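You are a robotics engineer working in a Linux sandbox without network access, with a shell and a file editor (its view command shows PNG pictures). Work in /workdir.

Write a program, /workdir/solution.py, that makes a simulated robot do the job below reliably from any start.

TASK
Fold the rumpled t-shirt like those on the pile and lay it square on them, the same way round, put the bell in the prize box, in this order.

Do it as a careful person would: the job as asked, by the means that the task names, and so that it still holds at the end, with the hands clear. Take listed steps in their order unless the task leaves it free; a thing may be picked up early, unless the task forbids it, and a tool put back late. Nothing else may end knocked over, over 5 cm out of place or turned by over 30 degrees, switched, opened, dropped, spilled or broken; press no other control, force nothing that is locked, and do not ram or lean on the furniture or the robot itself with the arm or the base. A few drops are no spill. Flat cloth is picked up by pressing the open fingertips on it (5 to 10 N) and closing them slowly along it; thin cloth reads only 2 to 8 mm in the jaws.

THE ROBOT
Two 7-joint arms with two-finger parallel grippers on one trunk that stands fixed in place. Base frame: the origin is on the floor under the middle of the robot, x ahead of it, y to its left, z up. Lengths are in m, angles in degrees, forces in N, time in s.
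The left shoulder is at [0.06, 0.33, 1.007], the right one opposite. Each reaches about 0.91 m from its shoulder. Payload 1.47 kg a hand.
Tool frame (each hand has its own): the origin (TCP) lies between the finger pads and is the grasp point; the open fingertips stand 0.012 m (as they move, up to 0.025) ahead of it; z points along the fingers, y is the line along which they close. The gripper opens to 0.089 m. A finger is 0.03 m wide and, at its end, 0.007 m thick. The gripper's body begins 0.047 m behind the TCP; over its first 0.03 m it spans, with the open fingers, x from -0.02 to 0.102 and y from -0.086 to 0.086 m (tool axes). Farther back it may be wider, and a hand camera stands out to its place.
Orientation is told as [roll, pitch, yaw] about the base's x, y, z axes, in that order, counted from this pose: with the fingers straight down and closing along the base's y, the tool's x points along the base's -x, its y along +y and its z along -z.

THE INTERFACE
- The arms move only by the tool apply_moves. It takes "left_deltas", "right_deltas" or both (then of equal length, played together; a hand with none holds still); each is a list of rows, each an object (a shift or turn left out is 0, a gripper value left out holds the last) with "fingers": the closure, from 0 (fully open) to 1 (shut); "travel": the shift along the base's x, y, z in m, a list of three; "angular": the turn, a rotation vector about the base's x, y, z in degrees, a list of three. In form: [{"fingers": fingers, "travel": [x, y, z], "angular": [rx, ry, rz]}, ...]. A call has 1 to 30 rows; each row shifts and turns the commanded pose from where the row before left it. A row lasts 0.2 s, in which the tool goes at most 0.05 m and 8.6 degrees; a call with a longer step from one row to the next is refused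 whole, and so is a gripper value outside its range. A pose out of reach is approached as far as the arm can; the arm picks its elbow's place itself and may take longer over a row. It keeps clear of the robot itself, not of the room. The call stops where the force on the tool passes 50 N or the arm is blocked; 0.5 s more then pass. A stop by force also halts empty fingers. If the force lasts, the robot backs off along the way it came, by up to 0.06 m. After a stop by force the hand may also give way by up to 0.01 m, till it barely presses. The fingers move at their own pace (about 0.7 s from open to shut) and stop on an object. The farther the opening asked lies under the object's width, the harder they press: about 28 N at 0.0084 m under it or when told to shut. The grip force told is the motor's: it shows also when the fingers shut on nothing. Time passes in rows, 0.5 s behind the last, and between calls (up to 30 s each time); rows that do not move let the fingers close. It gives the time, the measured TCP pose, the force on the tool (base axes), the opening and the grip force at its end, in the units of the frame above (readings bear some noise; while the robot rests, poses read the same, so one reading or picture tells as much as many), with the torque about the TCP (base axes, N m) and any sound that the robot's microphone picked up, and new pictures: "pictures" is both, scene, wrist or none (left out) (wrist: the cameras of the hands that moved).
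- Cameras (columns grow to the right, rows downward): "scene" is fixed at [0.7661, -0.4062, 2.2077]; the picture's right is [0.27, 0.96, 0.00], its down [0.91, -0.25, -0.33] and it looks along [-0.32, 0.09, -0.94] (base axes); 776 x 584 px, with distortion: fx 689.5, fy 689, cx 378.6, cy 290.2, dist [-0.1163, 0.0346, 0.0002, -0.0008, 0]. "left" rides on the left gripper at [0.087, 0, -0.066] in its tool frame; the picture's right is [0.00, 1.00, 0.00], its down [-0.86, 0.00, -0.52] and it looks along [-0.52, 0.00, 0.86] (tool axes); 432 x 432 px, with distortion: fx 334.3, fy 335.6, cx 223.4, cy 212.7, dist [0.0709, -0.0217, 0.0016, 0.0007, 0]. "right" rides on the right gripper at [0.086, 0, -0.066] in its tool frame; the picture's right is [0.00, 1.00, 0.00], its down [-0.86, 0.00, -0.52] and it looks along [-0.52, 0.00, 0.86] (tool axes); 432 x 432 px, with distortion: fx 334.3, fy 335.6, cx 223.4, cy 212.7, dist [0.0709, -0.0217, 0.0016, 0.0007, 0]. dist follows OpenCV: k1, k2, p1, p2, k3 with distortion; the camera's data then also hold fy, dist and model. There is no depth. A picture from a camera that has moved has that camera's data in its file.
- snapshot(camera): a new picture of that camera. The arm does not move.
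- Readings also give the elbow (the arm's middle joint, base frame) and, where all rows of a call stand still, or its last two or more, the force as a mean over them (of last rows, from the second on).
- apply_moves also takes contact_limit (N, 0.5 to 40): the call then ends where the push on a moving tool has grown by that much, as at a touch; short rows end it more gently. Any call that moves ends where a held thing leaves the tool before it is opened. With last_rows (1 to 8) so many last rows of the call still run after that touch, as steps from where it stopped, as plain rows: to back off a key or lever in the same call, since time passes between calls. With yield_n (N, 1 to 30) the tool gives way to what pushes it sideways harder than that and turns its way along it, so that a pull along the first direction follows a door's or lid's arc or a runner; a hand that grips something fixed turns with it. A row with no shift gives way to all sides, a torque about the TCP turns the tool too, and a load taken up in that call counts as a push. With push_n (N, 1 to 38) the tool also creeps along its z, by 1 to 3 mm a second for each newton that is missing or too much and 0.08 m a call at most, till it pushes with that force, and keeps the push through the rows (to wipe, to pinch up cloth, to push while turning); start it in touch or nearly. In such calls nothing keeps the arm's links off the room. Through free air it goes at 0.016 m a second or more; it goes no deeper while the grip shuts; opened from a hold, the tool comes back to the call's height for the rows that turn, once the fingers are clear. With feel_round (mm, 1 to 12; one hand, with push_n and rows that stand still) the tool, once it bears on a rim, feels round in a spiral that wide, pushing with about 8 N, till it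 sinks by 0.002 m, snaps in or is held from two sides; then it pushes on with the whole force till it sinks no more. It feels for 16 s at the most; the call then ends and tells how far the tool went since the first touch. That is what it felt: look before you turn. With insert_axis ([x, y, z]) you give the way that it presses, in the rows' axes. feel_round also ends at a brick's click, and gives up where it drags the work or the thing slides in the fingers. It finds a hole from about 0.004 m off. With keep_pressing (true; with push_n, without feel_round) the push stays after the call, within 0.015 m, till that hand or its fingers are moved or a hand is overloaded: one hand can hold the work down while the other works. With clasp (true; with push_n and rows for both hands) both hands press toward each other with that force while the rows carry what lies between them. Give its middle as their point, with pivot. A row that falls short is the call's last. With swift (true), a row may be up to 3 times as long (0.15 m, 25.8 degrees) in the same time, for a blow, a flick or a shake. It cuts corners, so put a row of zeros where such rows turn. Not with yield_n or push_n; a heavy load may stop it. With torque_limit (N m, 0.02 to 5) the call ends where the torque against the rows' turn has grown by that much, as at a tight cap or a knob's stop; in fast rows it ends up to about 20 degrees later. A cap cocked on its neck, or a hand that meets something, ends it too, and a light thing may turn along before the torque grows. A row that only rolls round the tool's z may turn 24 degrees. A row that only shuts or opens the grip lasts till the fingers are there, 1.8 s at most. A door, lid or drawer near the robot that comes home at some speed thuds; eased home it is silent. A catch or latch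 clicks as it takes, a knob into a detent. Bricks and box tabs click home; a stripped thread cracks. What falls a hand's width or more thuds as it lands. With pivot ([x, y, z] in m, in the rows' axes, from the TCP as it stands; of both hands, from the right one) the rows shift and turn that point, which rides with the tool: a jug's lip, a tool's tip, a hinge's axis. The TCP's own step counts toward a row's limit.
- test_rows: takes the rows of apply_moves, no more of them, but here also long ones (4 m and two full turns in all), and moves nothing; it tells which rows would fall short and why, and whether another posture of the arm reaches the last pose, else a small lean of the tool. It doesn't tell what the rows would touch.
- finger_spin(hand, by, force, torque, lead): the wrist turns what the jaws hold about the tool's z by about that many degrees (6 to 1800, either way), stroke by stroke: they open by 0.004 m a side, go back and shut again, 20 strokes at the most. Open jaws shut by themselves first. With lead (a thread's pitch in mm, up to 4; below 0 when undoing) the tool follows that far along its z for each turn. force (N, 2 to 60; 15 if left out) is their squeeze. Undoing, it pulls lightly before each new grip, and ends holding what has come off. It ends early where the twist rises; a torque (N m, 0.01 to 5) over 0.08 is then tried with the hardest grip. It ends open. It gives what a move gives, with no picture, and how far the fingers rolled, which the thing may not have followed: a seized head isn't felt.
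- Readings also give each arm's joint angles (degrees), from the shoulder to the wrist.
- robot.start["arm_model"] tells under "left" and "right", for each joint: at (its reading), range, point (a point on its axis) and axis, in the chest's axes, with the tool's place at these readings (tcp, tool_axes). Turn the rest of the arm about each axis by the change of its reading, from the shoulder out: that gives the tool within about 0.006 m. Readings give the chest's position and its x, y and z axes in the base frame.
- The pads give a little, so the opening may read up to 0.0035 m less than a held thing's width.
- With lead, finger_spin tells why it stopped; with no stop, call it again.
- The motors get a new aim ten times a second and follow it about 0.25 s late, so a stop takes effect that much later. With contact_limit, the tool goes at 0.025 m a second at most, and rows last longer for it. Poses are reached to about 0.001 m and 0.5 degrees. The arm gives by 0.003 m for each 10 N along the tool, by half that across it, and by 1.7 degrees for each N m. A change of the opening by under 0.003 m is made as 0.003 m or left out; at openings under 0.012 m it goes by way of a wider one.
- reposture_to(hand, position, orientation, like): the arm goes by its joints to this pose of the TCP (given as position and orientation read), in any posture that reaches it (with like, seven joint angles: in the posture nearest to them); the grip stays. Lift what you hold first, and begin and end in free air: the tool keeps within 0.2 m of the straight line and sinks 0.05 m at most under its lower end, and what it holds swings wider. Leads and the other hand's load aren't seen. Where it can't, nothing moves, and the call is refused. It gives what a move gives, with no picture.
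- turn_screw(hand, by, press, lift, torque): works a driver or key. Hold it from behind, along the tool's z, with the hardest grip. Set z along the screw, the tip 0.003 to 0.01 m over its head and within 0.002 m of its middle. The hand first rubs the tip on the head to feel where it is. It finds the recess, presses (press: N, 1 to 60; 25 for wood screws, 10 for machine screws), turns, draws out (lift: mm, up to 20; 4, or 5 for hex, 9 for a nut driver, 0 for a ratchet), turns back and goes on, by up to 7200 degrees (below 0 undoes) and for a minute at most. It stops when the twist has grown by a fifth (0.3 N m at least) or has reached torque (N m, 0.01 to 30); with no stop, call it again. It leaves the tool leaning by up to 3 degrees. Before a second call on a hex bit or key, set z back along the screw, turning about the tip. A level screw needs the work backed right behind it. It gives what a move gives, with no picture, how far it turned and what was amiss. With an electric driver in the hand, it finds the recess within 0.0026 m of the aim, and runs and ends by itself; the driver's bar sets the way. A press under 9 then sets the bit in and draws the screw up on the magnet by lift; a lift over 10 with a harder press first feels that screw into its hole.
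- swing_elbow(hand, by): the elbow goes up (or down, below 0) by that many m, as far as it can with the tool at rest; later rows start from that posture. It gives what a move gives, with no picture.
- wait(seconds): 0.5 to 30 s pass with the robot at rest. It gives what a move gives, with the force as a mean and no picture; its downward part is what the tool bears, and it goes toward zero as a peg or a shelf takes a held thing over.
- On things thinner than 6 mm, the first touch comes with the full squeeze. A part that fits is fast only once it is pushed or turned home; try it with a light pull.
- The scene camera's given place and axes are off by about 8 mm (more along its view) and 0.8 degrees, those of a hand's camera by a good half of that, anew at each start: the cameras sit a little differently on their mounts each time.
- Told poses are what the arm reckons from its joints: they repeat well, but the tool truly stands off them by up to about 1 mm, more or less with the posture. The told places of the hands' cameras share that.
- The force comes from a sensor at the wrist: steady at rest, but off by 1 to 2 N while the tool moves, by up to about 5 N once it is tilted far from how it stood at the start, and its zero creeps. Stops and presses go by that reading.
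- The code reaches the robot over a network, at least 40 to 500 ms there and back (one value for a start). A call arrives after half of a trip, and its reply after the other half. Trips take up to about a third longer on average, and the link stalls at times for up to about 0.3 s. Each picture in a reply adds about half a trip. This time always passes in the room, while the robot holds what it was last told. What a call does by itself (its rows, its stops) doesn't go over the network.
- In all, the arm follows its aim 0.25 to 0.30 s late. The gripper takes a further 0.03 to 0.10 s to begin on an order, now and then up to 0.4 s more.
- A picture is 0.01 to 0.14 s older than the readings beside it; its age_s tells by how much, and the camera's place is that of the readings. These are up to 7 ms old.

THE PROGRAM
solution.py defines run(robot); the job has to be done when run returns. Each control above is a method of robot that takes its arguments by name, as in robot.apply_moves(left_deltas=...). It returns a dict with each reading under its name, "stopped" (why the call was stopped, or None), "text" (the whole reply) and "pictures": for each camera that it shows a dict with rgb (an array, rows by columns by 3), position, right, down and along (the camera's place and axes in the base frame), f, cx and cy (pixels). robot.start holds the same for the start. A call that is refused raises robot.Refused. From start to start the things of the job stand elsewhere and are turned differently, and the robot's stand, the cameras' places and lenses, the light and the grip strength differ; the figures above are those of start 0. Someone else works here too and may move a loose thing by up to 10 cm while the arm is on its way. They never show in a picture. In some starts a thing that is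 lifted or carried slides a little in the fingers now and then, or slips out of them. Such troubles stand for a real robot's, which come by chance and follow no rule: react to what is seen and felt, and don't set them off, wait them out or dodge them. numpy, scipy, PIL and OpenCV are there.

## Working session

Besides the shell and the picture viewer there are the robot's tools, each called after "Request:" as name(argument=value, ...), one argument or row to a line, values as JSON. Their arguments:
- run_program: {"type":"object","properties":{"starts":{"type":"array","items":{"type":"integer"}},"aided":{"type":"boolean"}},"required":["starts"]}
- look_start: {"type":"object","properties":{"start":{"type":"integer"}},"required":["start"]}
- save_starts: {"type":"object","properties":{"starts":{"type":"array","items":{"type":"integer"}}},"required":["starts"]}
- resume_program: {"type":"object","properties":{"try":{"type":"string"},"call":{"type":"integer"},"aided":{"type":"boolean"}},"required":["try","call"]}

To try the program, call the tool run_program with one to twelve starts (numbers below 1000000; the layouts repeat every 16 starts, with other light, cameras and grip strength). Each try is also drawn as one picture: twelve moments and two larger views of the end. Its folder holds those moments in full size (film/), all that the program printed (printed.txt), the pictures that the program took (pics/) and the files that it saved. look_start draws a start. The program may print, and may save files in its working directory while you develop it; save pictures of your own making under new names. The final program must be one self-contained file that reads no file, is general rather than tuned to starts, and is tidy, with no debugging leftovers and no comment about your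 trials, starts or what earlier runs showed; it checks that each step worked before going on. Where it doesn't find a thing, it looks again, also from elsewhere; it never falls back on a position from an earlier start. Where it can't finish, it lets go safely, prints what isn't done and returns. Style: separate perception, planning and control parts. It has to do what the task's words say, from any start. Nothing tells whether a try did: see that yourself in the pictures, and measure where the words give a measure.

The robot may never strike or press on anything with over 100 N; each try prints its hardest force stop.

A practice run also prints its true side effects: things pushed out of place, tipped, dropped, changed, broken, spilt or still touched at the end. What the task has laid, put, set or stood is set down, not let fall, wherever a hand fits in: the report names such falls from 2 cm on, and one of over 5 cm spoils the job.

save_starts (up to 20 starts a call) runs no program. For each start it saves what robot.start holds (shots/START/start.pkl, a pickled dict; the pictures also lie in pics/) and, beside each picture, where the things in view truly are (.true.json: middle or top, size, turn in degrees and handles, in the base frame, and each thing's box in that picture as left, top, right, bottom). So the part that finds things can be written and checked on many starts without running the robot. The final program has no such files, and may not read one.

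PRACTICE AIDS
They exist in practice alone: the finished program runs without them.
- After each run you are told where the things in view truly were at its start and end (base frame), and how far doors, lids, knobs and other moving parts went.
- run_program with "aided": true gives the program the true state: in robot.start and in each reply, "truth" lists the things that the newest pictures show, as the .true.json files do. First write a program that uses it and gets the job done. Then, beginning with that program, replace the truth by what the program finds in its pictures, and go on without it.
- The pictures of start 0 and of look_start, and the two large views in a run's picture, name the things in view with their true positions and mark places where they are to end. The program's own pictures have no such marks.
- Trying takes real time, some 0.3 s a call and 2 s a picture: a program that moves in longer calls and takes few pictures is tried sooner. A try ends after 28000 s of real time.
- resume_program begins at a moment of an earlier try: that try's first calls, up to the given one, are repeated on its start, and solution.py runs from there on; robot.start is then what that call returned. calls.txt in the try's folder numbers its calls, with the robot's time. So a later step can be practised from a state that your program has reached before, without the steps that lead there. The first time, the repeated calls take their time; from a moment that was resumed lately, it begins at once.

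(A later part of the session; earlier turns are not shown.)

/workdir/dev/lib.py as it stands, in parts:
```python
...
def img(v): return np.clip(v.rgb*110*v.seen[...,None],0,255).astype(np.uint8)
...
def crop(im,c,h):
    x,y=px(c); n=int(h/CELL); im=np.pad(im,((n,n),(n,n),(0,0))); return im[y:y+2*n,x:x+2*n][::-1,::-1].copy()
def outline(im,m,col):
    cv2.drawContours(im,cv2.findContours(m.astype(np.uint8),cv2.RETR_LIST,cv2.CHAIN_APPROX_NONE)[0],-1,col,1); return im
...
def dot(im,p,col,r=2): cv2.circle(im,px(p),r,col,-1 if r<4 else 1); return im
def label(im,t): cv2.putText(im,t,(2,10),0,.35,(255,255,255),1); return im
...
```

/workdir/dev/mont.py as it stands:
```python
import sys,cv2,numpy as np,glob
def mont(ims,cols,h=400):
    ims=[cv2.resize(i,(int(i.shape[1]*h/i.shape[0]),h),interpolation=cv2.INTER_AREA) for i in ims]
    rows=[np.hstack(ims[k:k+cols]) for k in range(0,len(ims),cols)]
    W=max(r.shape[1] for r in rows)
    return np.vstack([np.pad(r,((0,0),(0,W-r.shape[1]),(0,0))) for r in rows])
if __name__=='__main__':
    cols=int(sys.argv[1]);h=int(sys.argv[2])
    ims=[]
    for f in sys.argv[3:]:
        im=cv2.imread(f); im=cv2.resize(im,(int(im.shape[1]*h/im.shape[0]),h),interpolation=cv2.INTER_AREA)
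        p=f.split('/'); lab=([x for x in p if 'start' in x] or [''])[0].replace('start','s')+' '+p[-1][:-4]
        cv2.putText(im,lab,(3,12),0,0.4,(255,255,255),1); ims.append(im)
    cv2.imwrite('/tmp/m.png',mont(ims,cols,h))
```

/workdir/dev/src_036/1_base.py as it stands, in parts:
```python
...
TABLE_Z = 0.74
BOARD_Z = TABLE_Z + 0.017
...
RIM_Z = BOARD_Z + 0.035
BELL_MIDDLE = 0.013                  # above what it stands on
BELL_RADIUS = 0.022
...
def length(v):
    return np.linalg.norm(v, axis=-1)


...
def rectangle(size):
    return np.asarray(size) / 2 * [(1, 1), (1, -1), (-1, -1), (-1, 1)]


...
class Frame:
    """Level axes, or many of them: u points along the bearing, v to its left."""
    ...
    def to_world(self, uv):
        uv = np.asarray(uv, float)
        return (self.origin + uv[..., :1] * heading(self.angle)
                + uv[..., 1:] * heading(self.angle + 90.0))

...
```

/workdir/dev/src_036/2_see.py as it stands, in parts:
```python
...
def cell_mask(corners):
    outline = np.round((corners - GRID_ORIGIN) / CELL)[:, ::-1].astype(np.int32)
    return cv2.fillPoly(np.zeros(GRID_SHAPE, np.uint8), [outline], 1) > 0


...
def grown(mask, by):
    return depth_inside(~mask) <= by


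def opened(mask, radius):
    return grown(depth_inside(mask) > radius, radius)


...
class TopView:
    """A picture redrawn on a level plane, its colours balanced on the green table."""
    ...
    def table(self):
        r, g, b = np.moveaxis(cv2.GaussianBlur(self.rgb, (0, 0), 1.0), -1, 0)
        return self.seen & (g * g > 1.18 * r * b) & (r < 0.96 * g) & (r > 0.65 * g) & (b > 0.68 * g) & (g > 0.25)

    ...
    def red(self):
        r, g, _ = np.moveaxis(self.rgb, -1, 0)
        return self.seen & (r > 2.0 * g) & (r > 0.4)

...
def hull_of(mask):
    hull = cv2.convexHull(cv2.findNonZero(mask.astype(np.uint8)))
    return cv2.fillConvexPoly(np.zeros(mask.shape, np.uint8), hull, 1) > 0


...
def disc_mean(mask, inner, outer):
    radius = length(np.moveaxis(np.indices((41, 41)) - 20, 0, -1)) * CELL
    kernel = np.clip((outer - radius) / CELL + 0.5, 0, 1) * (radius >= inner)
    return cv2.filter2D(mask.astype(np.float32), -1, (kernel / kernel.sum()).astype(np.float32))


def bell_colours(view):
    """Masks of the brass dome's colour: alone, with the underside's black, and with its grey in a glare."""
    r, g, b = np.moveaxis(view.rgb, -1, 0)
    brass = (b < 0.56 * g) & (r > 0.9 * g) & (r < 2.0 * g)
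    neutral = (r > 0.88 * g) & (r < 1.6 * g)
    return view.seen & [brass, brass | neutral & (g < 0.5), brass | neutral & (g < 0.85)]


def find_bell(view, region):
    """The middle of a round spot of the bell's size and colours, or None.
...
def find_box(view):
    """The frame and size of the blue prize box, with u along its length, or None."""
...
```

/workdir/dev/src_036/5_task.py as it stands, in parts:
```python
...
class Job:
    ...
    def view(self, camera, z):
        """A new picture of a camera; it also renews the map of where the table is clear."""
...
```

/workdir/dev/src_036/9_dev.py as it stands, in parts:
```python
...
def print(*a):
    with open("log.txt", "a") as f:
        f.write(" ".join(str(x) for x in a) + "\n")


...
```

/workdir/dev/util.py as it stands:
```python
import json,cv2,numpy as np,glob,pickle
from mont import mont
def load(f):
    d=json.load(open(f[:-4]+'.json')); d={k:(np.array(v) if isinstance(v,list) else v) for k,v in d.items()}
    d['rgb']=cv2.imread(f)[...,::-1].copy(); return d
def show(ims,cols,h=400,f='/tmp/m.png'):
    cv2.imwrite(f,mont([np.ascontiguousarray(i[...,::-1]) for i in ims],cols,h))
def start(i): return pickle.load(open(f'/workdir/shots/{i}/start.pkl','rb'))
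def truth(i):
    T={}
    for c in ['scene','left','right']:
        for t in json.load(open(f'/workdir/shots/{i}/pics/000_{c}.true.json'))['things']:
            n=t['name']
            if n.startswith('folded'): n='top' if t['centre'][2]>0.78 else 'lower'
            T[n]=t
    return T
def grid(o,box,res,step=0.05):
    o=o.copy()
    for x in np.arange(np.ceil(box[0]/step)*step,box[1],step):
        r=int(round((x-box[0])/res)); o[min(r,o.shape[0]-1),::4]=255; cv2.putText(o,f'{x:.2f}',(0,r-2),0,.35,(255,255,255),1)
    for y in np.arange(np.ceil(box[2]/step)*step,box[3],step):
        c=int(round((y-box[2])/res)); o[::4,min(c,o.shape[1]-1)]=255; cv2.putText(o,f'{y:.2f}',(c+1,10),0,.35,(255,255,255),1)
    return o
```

View /tmp/m.png

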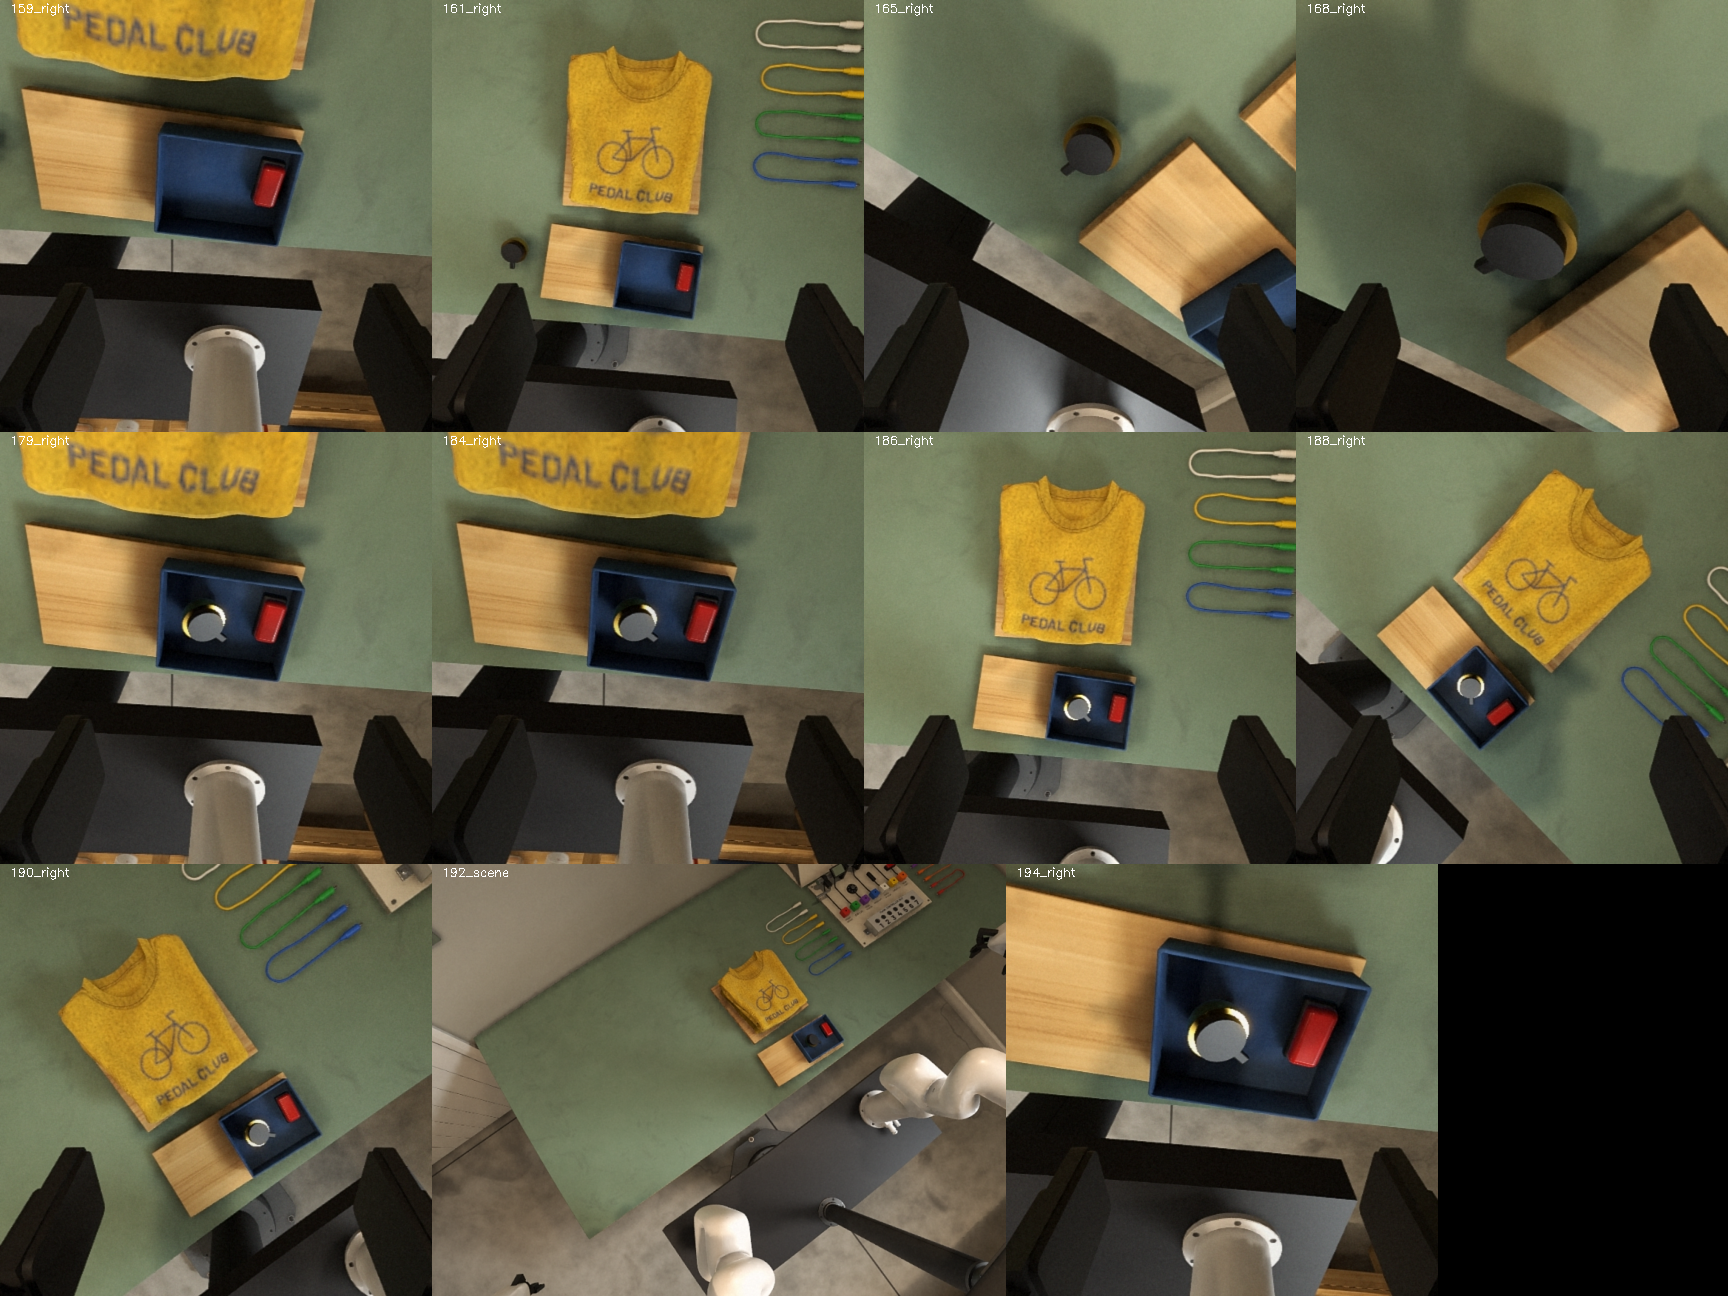

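```bash
cd /workdir/dev; cat lib.py; cat belldata.py; sed -n 1,135p src/2_see.py
```

```text
import glob,sys,os
sys.path.insert(0,'/workdir/dev')
for _f in sorted(glob.glob('/workdir/dev/src/[1-5]_*.py')): exec(compile(open(_f).read(),_f,'exec'))
from util import *
def pics(d,cam): return sorted(f for f in glob.glob(f'{d}/pics/*_{cam}.png') if '/000_' not in f)
def img(v): return np.clip(v.rgb*110*v.seen[...,None],0,255).astype(np.uint8)
def px(xy): return tuple(int(round(a)) for a in ((np.asarray(xy)[:2]-GRID_ORIGIN)/CELL)[::-1])
def crop(im,c,h):
    x,y=px(c); n=int(h/CELL); im=np.pad(im,((n,n),(n,n),(0,0))); return im[y:y+2*n,x:x+2*n][::-1,::-1].copy()
def outline(im,m,col):
    cv2.drawContours(im,cv2.findContours(m.astype(np.uint8),cv2.RETR_LIST,cv2.CHAIN_APPROX_NONE)[0],-1,col,1); return im
def poly(im,p,col,closed=True): cv2.polylines(im,[np.array([px(q) for q in p])],closed,col,1); return im
def dot(im,p,col,r=2): cv2.circle(im,px(p),r,col,-1 if r<4 else 1); return im
def label(im,t): cv2.putText(im,t,(2,10),0,.35,(255,255,255),1); return im
np.set_printoptions(precision=3,suppress=True,linewidth=170)
import re
def steps(run):
    """(start, picture file, step name) for every decision of a run"""
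    for d in sorted(glob.glob(f'/workdir/runs/{run}_*'),key=lambda d:int(d.split('start')[1])):
        P=[f for f in sorted(glob.glob(d+'/pics/*.png'),key=lambda f:int(os.path.basename(f).split('_')[0])) if '/000_' not in f]; k=-1
        for l in open(d+'/log.txt'):
            if '] snapshot' in l: k+=1
            if l.startswith('STEP'): yield int(d.split('start')[1]),P[k],l
def shirt_of(f,l):
    v=TopView(load(f),TABLE_Z+.008); o=np.array(re.search(r'\[ *(\S+) +(\S+) *\] (\S+)',l).groups(),float); c=Frame(o[:2],o[2]).to_world((.24,0))
    return v,Shirt(v,min(v.garments(),key=lambda m:length(cell_places(m).mean(0)-c)))
def why(H):
    out=''
    for h,t in sorted(H.tracks.items()):
        out+=f"      {h[0]} "+' '.join(f'({p[0]:.2f},{p[1]:.2f};{p[3]-outward(h,p):.0f},{p[4]:.0f},{p[5]:.0f})' for p in t[[0,min(4,len(t)-3),-1]])
    if len(H.tracks)==2:
        R=np.array([0.03,0.03,0.042,0.05,0.055,0.05,0.045,0.055,0.06,0.08]); a,b=(arm_balls(h,H.tracks[h]) for h in HANDS)
        g=length(a[:,:,None]-b[:,None])-R[:,None]-R
        out+='  gaps '+' '.join(f'{x.min()*1000:.0f}:{x.argmin()//10}{x.argmin()%10}' for x in g)
    return out+f' c={H.cost:.1f}'
# bell-stage pictures of a run: (start, file, kind)
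def bell_pics(run):
    for d in sorted(glob.glob(f'/workdir/runs/{run}_*')):
        P=[f for f in sorted(glob.glob(d+'/pics/*.png'),key=lambda f:int(os.path.basename(f).split('_')[0])) if '/000_' not in f]; k=-1; last=''
        for l in open(d+'/log.txt'):
            if '] snapshot' in l:
                k+=1
                if 'scene' not in l and ('bell' in last): yield int(d.split('start')[1]),P[k],'aim' if 'aim_at' in last else 'box' if 'look_down' in last else 'wide'
            elif l.startswith('  ['): last=l

# ----------------------------------------------------------------------------
# Perception
# ----------------------------------------------------------------------------

CELL = 0.002
GRID_ORIGIN = np.array([0.1, -1.1])
GRID_SHAPE = (550, 1100)             # rows run along +x, columns along +y
TABLE_TINT = np.array([0.82, 1.0, 0.86])


def cell_places(mask):
    return np.argwhere(mask) * CELL + GRID_ORIGIN


def cell_mask(corners):
    outline = np.round((corners - GRID_ORIGIN) / CELL)[:, ::-1].astype(np.int32)
    return cv2.fillPoly(np.zeros(GRID_SHAPE, np.uint8), [outline], 1) > 0


def sample(grid, xy):
    """The values of a grid at places on the table."""
    index = np.moveaxis((xy - GRID_ORIGIN) / CELL, -1, 0)
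    return ndimage.map_coordinates(grid, index, output=float, order=1, mode="nearest")


def depth_inside(mask):
    return cv2.distanceTransform(mask.astype(np.uint8), cv2.DIST_L2, 5) * CELL


def signed_depth(mask):
    return depth_inside(mask) - depth_inside(~mask)


def grown(mask, by):
    return depth_inside(~mask) <= by


def opened(mask, radius):
    return grown(depth_inside(mask) > radius, radius)


def blobs(mask, least_area):
    """The connected parts of a mask, holes filled, largest first."""
    labels, _ = ndimage.label(mask)
    areas = np.bincount(labels.ravel())[1:] * CELL ** 2
    return [ndimage.binary_fill_holes(labels == i + 1)
            for i in np.argsort(-areas) if areas[i] >= least_area]


def bounding_box(points):
    """The frame at the middle of the smallest rectangle round the points, and its size."""
    middle, size, angle = cv2.minAreaRect((points * 1000).astype(np.float32))
    return Frame(np.array(middle) / 1000, angle), np.array(size) / 1000


def pixel_of(picture, points):
    """Where points, given from the camera's place, show in its picture."""
    seen = points @ np.array([picture["right"], picture["down"], picture["along"]]).T
    depth = np.maximum(seen[..., 2], 1e-3)
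    x, y = seen[..., 0] / depth, seen[..., 1] / depth
    k1, k2, p1, p2, k3 = picture.get("dist", np.zeros(5))
    r2 = np.minimum(x * x + y * y, 1.5)
    gain = 1 + r2 * (k1 + r2 * (k2 + r2 * k3))
    column = (x * gain + 2 * p1 * x * y + p2 * (r2 + 2 * x * x)) * picture["f"]
    row = (y * gain + p1 * (r2 + 2 * y * y) + 2 * p2 * x * y) * picture.get("fy", picture["f"])
    pixels = vector(column + picture["cx"], row + picture["cy"])
    pixels[r2 >= 1.5] = -10
    return pixels.astype(np.float32)


def clear_of_fingers(shape):
    """The part of a hand camera's picture that its open fingers leave free."""
    clear = np.ones(shape, np.uint8)
    finger = np.array([(0.0, 0.71), (0.05, 0.62), (0.22, 0.62), (0.28, 0.85), (0.23, 1.0), (0.0, 1.0)])
    for outline in (finger, finger * [-1, 1] + [1, 0]):
        cv2.fillPoly(clear, [(outline * shape[::-1]).astype(np.int32)], 0)
    return clear


class TopView:
    """A picture redrawn on a level plane, its colours balanced on the green table."""

    def __init__(self, picture, z, from_hand=True, error=(0.0, 0.0)):
        self.picture, self.z, self.from_hand, self.error = picture, z, from_hand, error
        self.eye = picture["position"] - np.array(error) @ [picture["right"], picture["down"]]
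        places = np.moveaxis(np.indices(GRID_SHAPE), 0, -1) * CELL + GRID_ORIGIN
        pixels = pixel_of(picture, at_height(places, z) - self.eye)
        rgb = cv2.GaussianBlur(np.asarray(picture["rgb"], np.float32), (0, 0), 0.7) + 2.0
        clear = clear_of_fingers(rgb.shape[:2]) if from_hand else np.ones(rgb.shape[:2], np.uint8)
        self.seen = cv2.remap(clear, pixels, None, cv2.INTER_NEAREST) > 0
        rgb = cv2.remap(rgb, pixels, None, cv2.INTER_LINEAR, borderMode=cv2.BORDER_REPLICATE)
        r, g, b = np.moveaxis(rgb, -1, 0)
        greenish = self.seen & (g * g > 1.15 * r * b) & (r < 1.1 * g) & (b > 0.55 * g) & (g > 25)
        table = np.median(rgb[greenish], axis=0) if greenish.any() else 128 * TABLE_TINT
        self.rgb = (rgb * TABLE_TINT / table).astype(np.float32)

    def at(self, z):
        return TopView(self.picture, z, self.from_hand, self.error)

    def table(self):
        r, g, b = np.moveaxis(cv2.GaussianBlur(self.rgb, (0, 0), 1.0), -1, 0)
        return self.seen & (g * g > 1.18 * r * b) & (r < 0.96 * g) & (r > 0.65 * g) & (b > 0.68 * g) & (g > 0.25)

    def yellow(self):
        """The shirts' colour, which pales in a glare."""
        r, g, b = np.moveaxis(self.rgb, -1, 0)
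        palest = np.interp(g, (1.2, 1.6), (0.48, 0.59))
        return self.seen & (b < palest * g) & (r > 0.8 * g) & (r < 1.7 * g) & (r > 0.25)

    def blue(self):
        r, g, b = np.moveaxis(self.rgb, -1, 0)
        return self.seen & (b > 1.2 * g) & (b > 1.6 * r)

    def red(self):
        r, g, _ = np.moveaxis(self.rgb, -1, 0)
        return self.seen & (r > 2.0 * g) & (r > 0.4)

    def warm(self):
        """Wood and yellow cloth alike, lit or shaded."""
        r, g, b = np.moveaxis(cv2.GaussianBlur(self.rgb, (0, 0), 1.0), -1, 0)
        return self.seen & (r > 0.96 * g) & (r - b > 0.17)

    def wood(self):
        r, g, b = np.moveaxis(self.rgb, -1, 0)
        return opened(self.seen & (r > 0.98 * g) & (b > 0.52 * g) & (b < 0.84 * g) & (g > 0.5), 0.008)

    def ground(self):
        """What the bell may stand on."""
        return self.table() | self.wood() | self.blue()

    def garments(self, region=True):
        return blobs(opened(self.yellow() & region, 0.004), 0.012)
```

```bash
cd /workdir/dev; nproc; cat > inbox.py <<'E'
exec(open('/workdir/dev/lib.py').read())
import json,pickle
from multiprocessing import Pool
def one(d):
    out=[]
    for f in sorted(glob.glob(d+'/pics/*t.png'),key=lambda f:int(os.path.basename(f).split('_')[0])):
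        j=json.load(open(f[:-4]+'.json'))
        if abs(j['position'][2]-(RIM_Z+.266))<.006 and '/000_' not in f:
            v=TopView(load(f),RIM_Z); b=find_box(v)
            if b is not None: out.append((f,b[0].origin,b[0].angle,b[1]))
    return out
if __name__=='__main__':
    D=[d for d in sorted(glob.glob('/workdir/runs/0[23]*_start*'))]
    R=Pool(4).map(one,D); pickle.dump(R,open('/tmp/inbox.pkl','wb'))
    print([(os.path.basename(d),len(r)) for d,r in zip(D,R) if r])
E
time python3 inbox.py
```

```text
2
[]
real	0m3.546s
user	0m1.301s
sys	0m0.434s
```

```bash
cd /workdir/dev; cat ../runs/036_start143/pics/179_right.json; grep -n "RIM_Z =" -B6 -A6 src/*.py; grep -n "def travel" -A45 src/4_ctrl.py
```

```text
{"position": [0.5226, -0.2917, 1.0828], "right": [0.0845, -0.9965, 0.0022], "down": [-0.8563, -0.0715, 0.5114], "along": [-0.5095, -0.0451, -0.8593], "f": 334.3, "cx": 223.4, "cy": 212.7, "fy": 335.6, "dist": [0.0709, -0.0217, 0.0016, 0.0007, 0], "model": "radial", "age_s": 0.026}src/1_base.py-35-CAMERA_LEAN = 31.0                   # lean at which the camera looks straight down
src/1_base.py-36-
src/1_base.py-37-TABLE_Z = 0.74
src/1_base.py-38-BOARD_Z = TABLE_Z + 0.017
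src/1_base.py-39-PILE_Z = BOARD_Z + 0.041
src/1_base.py-40-FOLDED_Z = PILE_Z + 0.012            # of the outline of a shirt laid on the pile
src/1_base.py:41:RIM_Z = BOARD_Z + 0.035
src/1_base.py-42-BELL_MIDDLE = 0.013                  # above what it stands on
src/1_base.py-43-BELL_RADIUS = 0.022
src/1_base.py-44-
src/1_base.py-45-# Half of the flat shirt's outline: (up from the hem, out from the middle).
src/1_base.py-46-SHIRT_HALF = np.array([(0.0, 0.17), (0.295, 0.17), (0.28, 0.205), (0.365, 0.25), (0.44, 0.145),
src/1_base.py-47-                       (0.466, 0.072), (0.478, 0.06), (0.462, 0.035), (0.457, 0.0)])
107:    def travel(self, targets, opening=None):
108-        """Go to poses through free air, above all that stands on the table."""
109-        self.move({hand: [raised(self.pose(hand)), raised(pose)] for hand, pose in targets.items()},
110-                  SWIFT, opening)
111-
112-    def park(self, hands=HANDS):
113-        """Withdraw the hands in turn, and twice round, since either arm may be in the other's way at first."""
114-        for hand in 2 * sorted(hands, key=lambda each: -SIDE[each] * self.pose(each)[1]):
115-            self.withdraw(hand)
116-        if not all(map(self.is_parked, hands)):
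117-            raise Trouble("an arm could not be withdrawn")
118-
119-    def withdraw(self, hand):
120-        try:
121-            if not self.is_parked(hand):
122-                self.travel({hand: park_pose(hand)})
123-        except Trouble as trouble:
124-            print(f"Withdrawing the {hand} arm by its joints: {trouble}.")
125-        if abs(self.readings[hand + "_joint angles"][2]) > 20 or not self.is_parked(hand):
126-            self.reposture(hand, park_pose(hand))
127-
128-    def is_parked(self, hand):
129-        return length(self.pose(hand)[:3] - park_pose(hand)[:3]) < 0.02
130-
131-    def make_way(self, hand):
132-        self.park([other for other in HANDS if other != hand])
133-
134-    def reposture(self, hand, pose):
135-        """Go to a pose by the joints, with the elbow upright."""
136-        axes = tool_axes(pose)
137-        try:
138-            self.call("reposture_to", hand=hand, position=(pose[:3] - TIP_AHEAD * axes[:, 2]).tolist(),
139-                      orientation=Rotation.from_matrix(axes * [-1, 1, -1]).as_euler("xyz", degrees=True).tolist(),
140-                      like=NATURAL_JOINTS)
141-        except Trouble as trouble:
142-            print(f"The {hand} arm keeps its posture: {trouble}.")
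143-
144-    def picture(self, camera):
145-        return self.robot.snapshot(camera=camera)["pictures"][camera]
146-
147-
148-def shifted(pose, xy=(0.0, 0.0), up=0.0, along_fingers=0.0):
149-    return np.r_[pose[:3] + [*xy, up] + along_fingers * tool_axes(pose)[:, 2], pose[3:]]
150-
151-
152-def check_cloth_held(arms, hands):
```

```bash
cd /workdir/dev; sed -i 's/(RIM_Z+.266)/1.083/; s/Pool(4)/Pool(2)/' inbox.py; time python3 inbox.py
```

```text
[('022_start32', 2), ('022_start34', 2), ('022_start35', 2), ('022_start36', 2), ('022_start37', 3), ('022_start39', 7), ('022_start40', 3), ('022_start42', 2), ('022_start44', 2), ('022_start45', 2), ('022_start46', 2), ('022_start47', 6), ('024_start48', 2), ('024_start49', 2), ('024_start50', 2), ('024_start52', 2), ('024_start54', 2), ('024_start55', 2), ('024_start57', 3), ('024_start58', 2), ('024_start59', 2), ('024_start61', 2), ('024_start62', 2), ('024_start63', 6), ('025_start64', 2), ('025_start65', 2), ('025_start66', 2), ('025_start68', 2), ('025_start70', 2), ('025_start71', 2), ('025_start73', 2), ('025_start74', 2), ('025_start75', 2), ('025_start77', 2), ('025_start78', 2), ('025_start79', 8), ('026_start80', 2), ('026_start81', 3), ('026_start82', 2), ('026_start83', 2), ('026_start84', 2), ('026_start85', 2), ('026_start86', 2), ('026_start88', 2), ('026_start89', 2), ('026_start92', 2), ('026_start93', 2), ('026_start95', 2), ('030_start100', 2), ('030_start101', 2), ('030_start102', 3), ('030_start103', 2), ('030_start106', 2), ('030_start107', 2), ('030_start110', 2), ('030_start111', 2), ('030_start96', 2), ('030_start97', 2), ('030_start98', 2), ('030_start99', 2), ('034_start5012', 2), ('034_start5018', 2), ('034_start5023', 2), ('034_start5036', 2), ('034_start5038', 2), ('034_start5043', 2), ('034_start5045',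 2), ('034_start5048', 2), ('034_start5049', 2), ('034_start5057', 2), ('034_start5059', 2), ('034_start99', 2), ('035_start112', 2), ('035_start113', 2), ('035_start114', 2), ('035_start116', 2), ('035_start119', 2), ('035_start120', 3), ('035_start121', 2), ('035_start122', 2), ('035_start124', 2), ('035_start125', 2), ('035_start5018', 2), ('035_start5048', 2), ('036_start128', 2), ('036_start129', 2), ('036_start131', 2), ('036_start132', 2), ('036_start133', 2), ('036_start134', 2), ('036_start135', 2), ('036_start136', 2), ('036_start139', 3), ('036_start141', 2), ('036_start142', 2), ('036_start143', 9)]
real	0m42.175s
user	0m48.217s
sys	0m6.580s
```

```bash
cd /workdir/dev; cat > inbox2.py <<'E'
exec(open('/workdir/dev/lib.py').read())
import pickle
from multiprocessing import Pool
R=[r for r in pickle.load(open('/tmp/inbox.pkl','rb')) if r]
def sc(view,region,masks):
    ground = disc_mean(view.ground(), 0.028, 0.04)
    return [float(((disc_mean(mask, 0, BELL_RADIUS) - disc_mean(mask | ~view.seen, 0.026, 0.034) - doubt * (1.15 - ground))*(region&(ground>.3))).max())
              for mask, doubt in zip(masks & grown(region, 0.015), (0.0, 0.35, 0.45,0.35))]
def one(e):
    f,o,a,s=e; v=TopView(load(f),BOARD_Z+BELL_MIDDLE); inside=cell_mask(Frame(o,a).to_world(rectangle(s-.03)))
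    other=v.seen&~v.ground()&~grown(v.red(),.004)
    S=sc(v,inside,np.array([*bell_colours(v),other]))
    im=label(crop(outline(img(v),other,(255,0,255)),o,.1),f.split('start')[1].split('/')[0]+f' {max(S[:3]):.2f} {S[3]:.2f}')
    return S,im
if __name__=='__main__':
    P=Pool(2)
    A=P.map(one,[r[0] for r in R]); Bq=P.map(one,[r[-1] for r in R])
    for nm,X in (('empty',A),('full',Bq)):
        S=np.array([x[0] for x in X]); print(nm,'old',np.sort(S[:,:3].max(1)).round(2)); print(nm,'new',np.sort(S[:,3]).round(2))
    from mont import mont
    ia=np.argsort([-x[0][3] for x in A])[:12]; ib=np.argsort([max(x[0][:3]) for x in Bq])[:24]
    cv2.imwrite('/tmp/m.png',mont([A[i][1] for i in ia]+[Bq[i][1] for i in ib],6,250)[...,::-1])
E
time python3 inbox2.py
```

```text
empty old [0.   0.   0.   0.   0.   0.   0.   0.   0.   0.   0.   0.   0.   0.   0.   0.   0.   0.   0.   0.   0.   0.   0.   0.   0.   0.   0.   0.   0.   0.   0.   0.   0.
 0.   0.   0.   0.   0.   0.   0.   0.   0.   0.   0.   0.   0.01 0.01 0.01 0.01 0.01 0.01 0.01 0.01 0.01 0.01 0.01 0.01 0.01 0.01 0.01 0.01 0.02 0.02 0.02 0.02 0.02
 0.02 0.02 0.02 0.02 0.02 0.02 0.02 0.03 0.03 0.03 0.03 0.03 0.03 0.03 0.03 0.03 0.03 0.03 0.03 0.03 0.03 0.04 0.04 0.04 0.04 0.05 0.05 0.05 0.05 0.05]
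empty new [-0.   -0.   -0.   -0.   -0.   -0.   -0.   -0.   -0.   -0.   -0.   -0.   -0.   -0.   -0.   -0.   -0.   -0.   -0.   -0.   -0.   -0.   -0.   -0.   -0.   -0.   -0.   -0.
 -0.   -0.   -0.   -0.   -0.   -0.   -0.   -0.   -0.   -0.   -0.   -0.   -0.   -0.   -0.   -0.   -0.   -0.   -0.   -0.   -0.   -0.   -0.   -0.   -0.   -0.   -0.   -0.
 -0.   -0.   -0.    0.    0.    0.01  0.01  0.01  0.01  0.01  0.01  0.01  0.01  0.02  0.02  0.02  0.02  0.02  0.02  0.03  0.03  0.03  0.03  0.03  0.03  0.04  0.04  0.04
  0.04  0.04  0.04  0.05  0.05  0.06  0.07  0.07  0.07  0.08  0.12  0.13]
full old [0.03 0.03 0.16 0.69 0.7  0.71 0.71 0.71 0.72 0.72 0.72 0.72 0.72 0.72 0.73 0.73 0.73 0.73 0.74 0.74 0.74 0.74 0.74 0.74 0.75 0.75 0.75 0.76 0.76 0.77 0.77 0.77 0.77
 0.77 0.77 0.78 0.78 0.78 0.78 0.79 0.79 0.79 0.79 0.79 0.79 0.79 0.79 0.79 0.79 0.79 0.79 0.8  0.8  0.8  0.8  0.8  0.8  0.8  0.8  0.8  0.8  0.81 0.81 0.81 0.81 0.81
 0.81 0.81 0.81 0.81 0.81 0.81 0.82 0.82 0.82 0.82 0.82 0.82 0.82 0.83 0.83 0.84 0.84 0.84 0.84 0.84 0.85 0.85 0.86 0.86 0.87 0.88 0.88 0.89 0.89 0.9 ]
full new [-0.    0.02  0.71  0.75  0.76  0.81  0.82  0.82  0.83  0.83  0.83  0.84  0.84  0.84  0.84  0.84  0.84  0.85  0.85  0.85  0.85  0.85  0.85  0.85  0.85  0.86  0.86  0.86
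  0.86  0.86  0.86  0.86  0.87  0.87  0.87  0.87  0.87  0.88  0.88  0.88  0.88  0.88  0.88  0.88  0.88  0.88  0.88  0.88  0.88  0.88  0.89  0.89  0.89  0.89  0.89  0.89
  0.89  0.89  0.89  0.89  0.89  0.89  0.9   0.9   0.9   0.9   0.9   0.9   0.9   0.9   0.9   0.9   0.9   0.9   0.9   0.91  0.91  0.91  0.91  0.91  0.91  0.91  0.91  0.92
  0.92  0.92  0.92  0.92  0.92  0.92  0.92  0.92  0.92  0.93  0.93  0.94]
real	1m20.854s
user	1m57.329s
sys	0m6.656s
```

View /tmp/m.png

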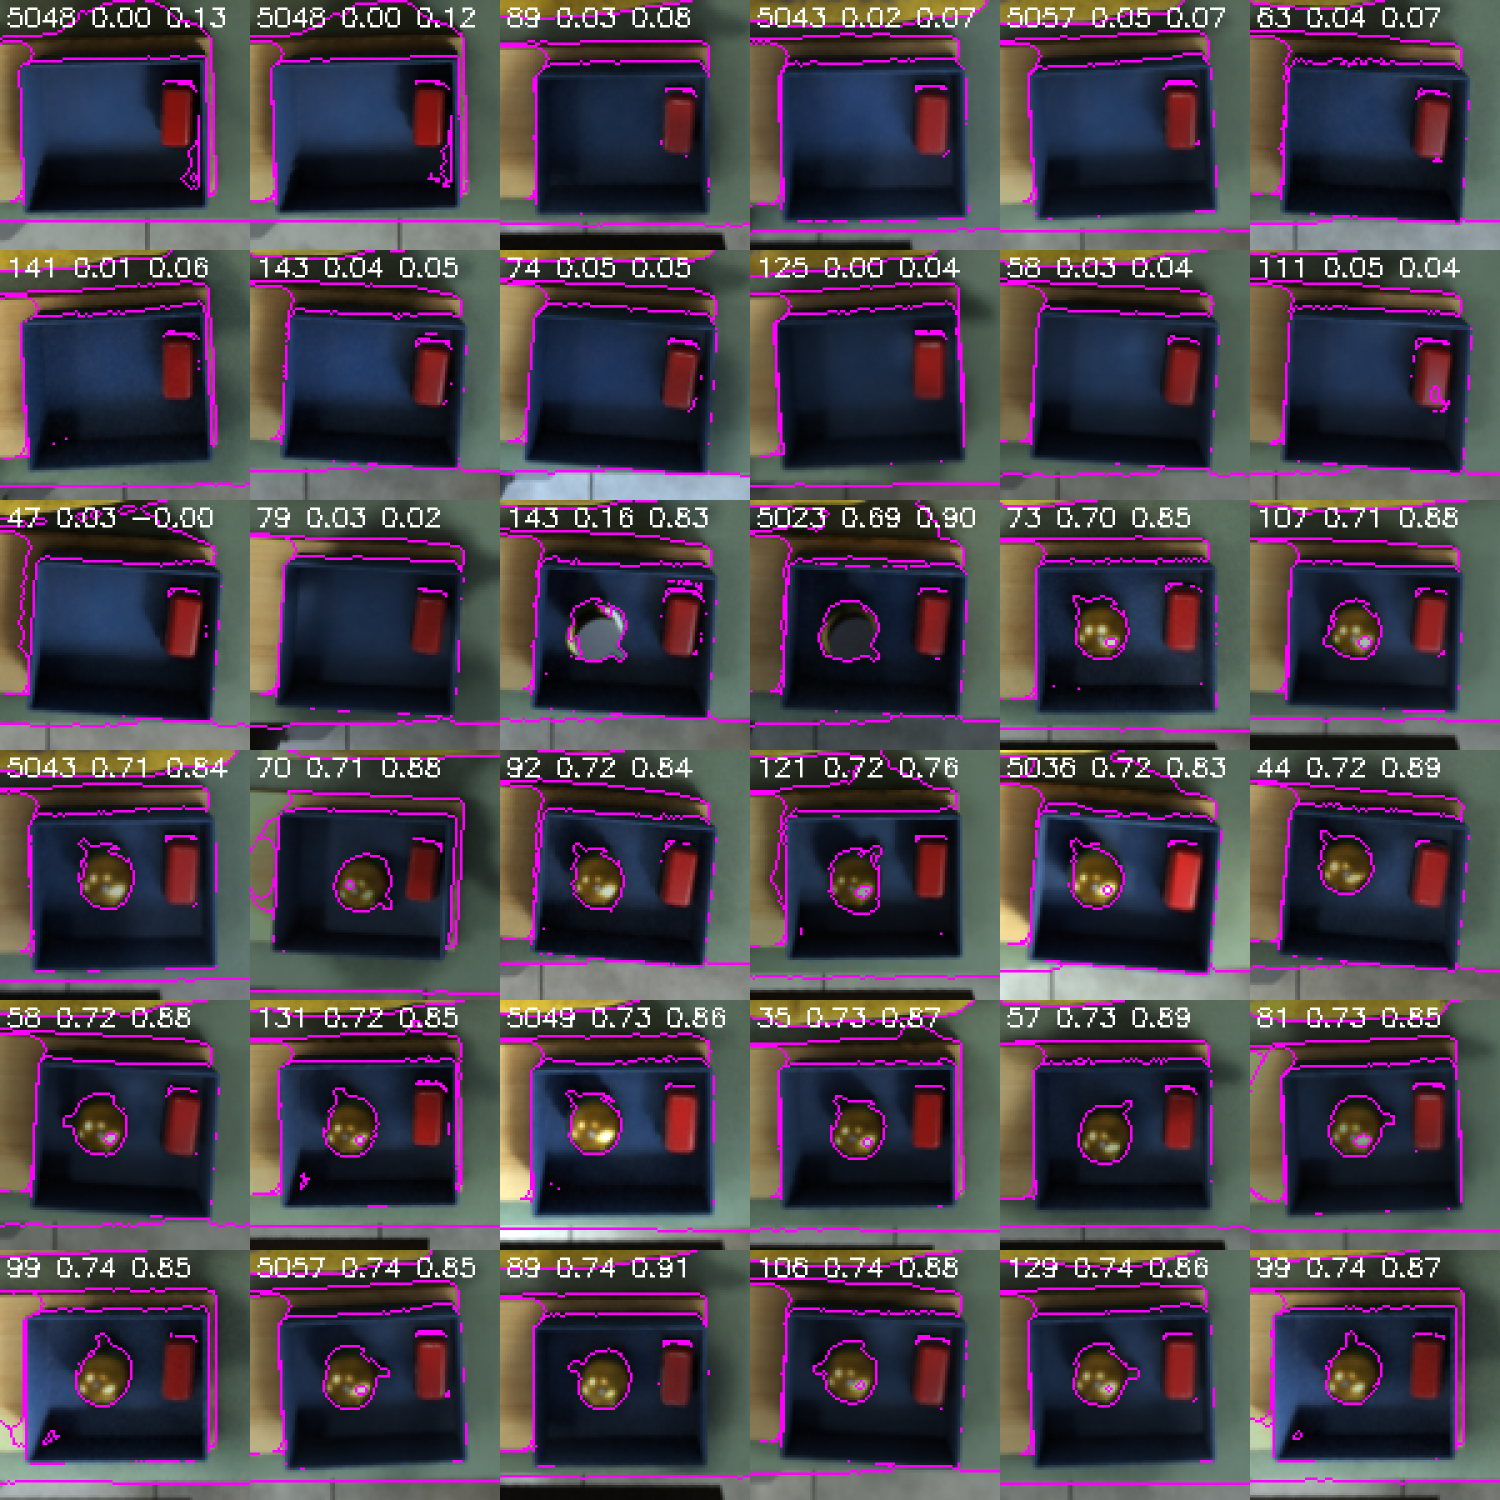

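```bash
cd /workdir/dev; cat > t1.py <<'E'
exec(open('/workdir/dev/lib.py').read())
for n in (179,186,188,190,194):
    v=TopView(load(f'/workdir/runs/036_start143/pics/{n}_right.png'),.785)
    m=cell_mask(Frame(np.array([.369,-.284]),0).to_world(rectangle(np.array([.014,.014]))))
    c=np.median(v.rgb[m],axis=0); print(n,c,c[0]/c[1],c[2]/c[1],c[1]**2/c[0]/c[2])
E
python3 t1.py; ls -d ../runs/*start{15,31,47,63,79,95,111,127,143,5023} 2>/dev/null
```

```text
179 [0.792 0.908 1.026] 0.8724342 1.1298054 1.0145271
186 [0.884 1.018 1.159] 0.8680447 1.1379027 1.0124016
188 [0.888 1.023 1.15 ] 0.868338 1.1248444 1.0238086
190 [0.904 1.047 1.206] 0.86388147 1.1520655 1.0047746
194 [0.89  1.022 1.117] 0.87068367 1.092534 1.0512468
../runs/013_start31
../runs/016_start15
../runs/022_start47
../runs/024_start63
../runs/025_start79
../runs/026_start95
../runs/030_start111
../runs/034_start5023
../runs/036_start143
```

```bash
cd /workdir/dev; cat > t2.py <<'E'
exec(open('/workdir/dev/lib.py').read())
import pickle
from multiprocessing import Pool
R=[r for r in pickle.load(open('/tmp/inbox.pkl','rb')) if r]
R=[r for r in R if '/03' in r[0][0] or int(r[0][0].split('start')[1].split('/')[0])%16==15]
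old=bell_colours
def new(view):
    r, g, b = np.moveaxis(view.rgb, -1, 0)
    brass = (b < 0.56 * g) & (r > 0.9 * g) & (r < 2.0 * g)
    neutral = (r > 0.88 * g) & (r < 1.6 * g)
    sheen = (r > 0.78 * g) & (r < g) & (b > g)
    return view.seen & [brass, brass | neutral & (g < 0.5), brass | neutral & (g < 0.85) | sheen]
def num(f): return int(os.path.basename(f).split('_')[0])
def one(r):
    global bell_colours
    f,o,a,s=r[0]; d=os.path.dirname(f); out=[]
    inside=cell_mask(Frame(o,a).to_world(rectangle(s-.03)))
    sv=TopView(load(sorted(glob.glob(d+'/*scene.png'),key=num)[1]),TABLE_Z,False)
    region=grown(hull_of(opened(sv.table(),.03)),.01)&grown(inside,.4)
    for g in [g for g in sorted(glob.glob(d+'/*.png'),key=num) if num(g)>=num(f)-2][:10]:
        v=TopView(load(g),BOARD_Z+BELL_MIDDLE,'scene' not in g)
        bell_colours=old; A=find_bell(v,region); bell_colours=new; B=find_bell(v,region)
        if (A is None)!=(B is None) or (A is not None and length(A-B)>.002): out.append((g[14:],A,B))
    return out
if __name__=='__main__':
    for o in Pool(2).imap(one,R):
        for x in o: print(*x)
    print(len(R))
E
time python3 t2.py
```

```text
026_start95/pics/161_right.png None [ 0.398 -0.044]
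030_start111/pics/171_right.png [ 0.363 -0.289] [ 0.361 -0.29 ]
030_start96/pics/179_scene.png None [ 0.287 -0.786]
034_start5018/pics/243_scene.png [ 0.419 -0.339] [ 0.418 -0.341]
034_start5023/pics/178_right.png [ 0.367 -0.283] [ 0.365 -0.283]
035_start112/pics/177_scene.png [ 0.304 -0.763] [ 0.307 -0.761]
036_start143/pics/179_right.png None [ 0.361 -0.289]
036_start143/pics/182_scene.png [ 0.382 -0.29 ] [ 0.381 -0.293]
036_start143/pics/184_right.png None [ 0.361 -0.289]
52
real	3m46.426s
user	5m54.110s
sys	0m15.073s
```

```bash
cd /workdir/dev; cat > t3.py <<'E'
exec(open('/workdir/dev/lib.py').read())
from mont import mont
ims=[]
for g,p in (('026_start95/pics/161_right.png',(.398,-.044)),('030_start96/pics/179_scene.png',(.287,-.786)),('035_start112/pics/177_scene.png',(.304,-.763))):
    v=TopView(load('/workdir/runs/'+g),BOARD_Z+BELL_MIDDLE,'scene' not in g)
    ims.append(crop(dot(img(v),p,(255,0,255),15),p,.2))
cv2.imwrite('/tmp/m.png',mont(ims,3,450)[...,::-1])
E
python3 t3.py
```

```text
(no output)
```

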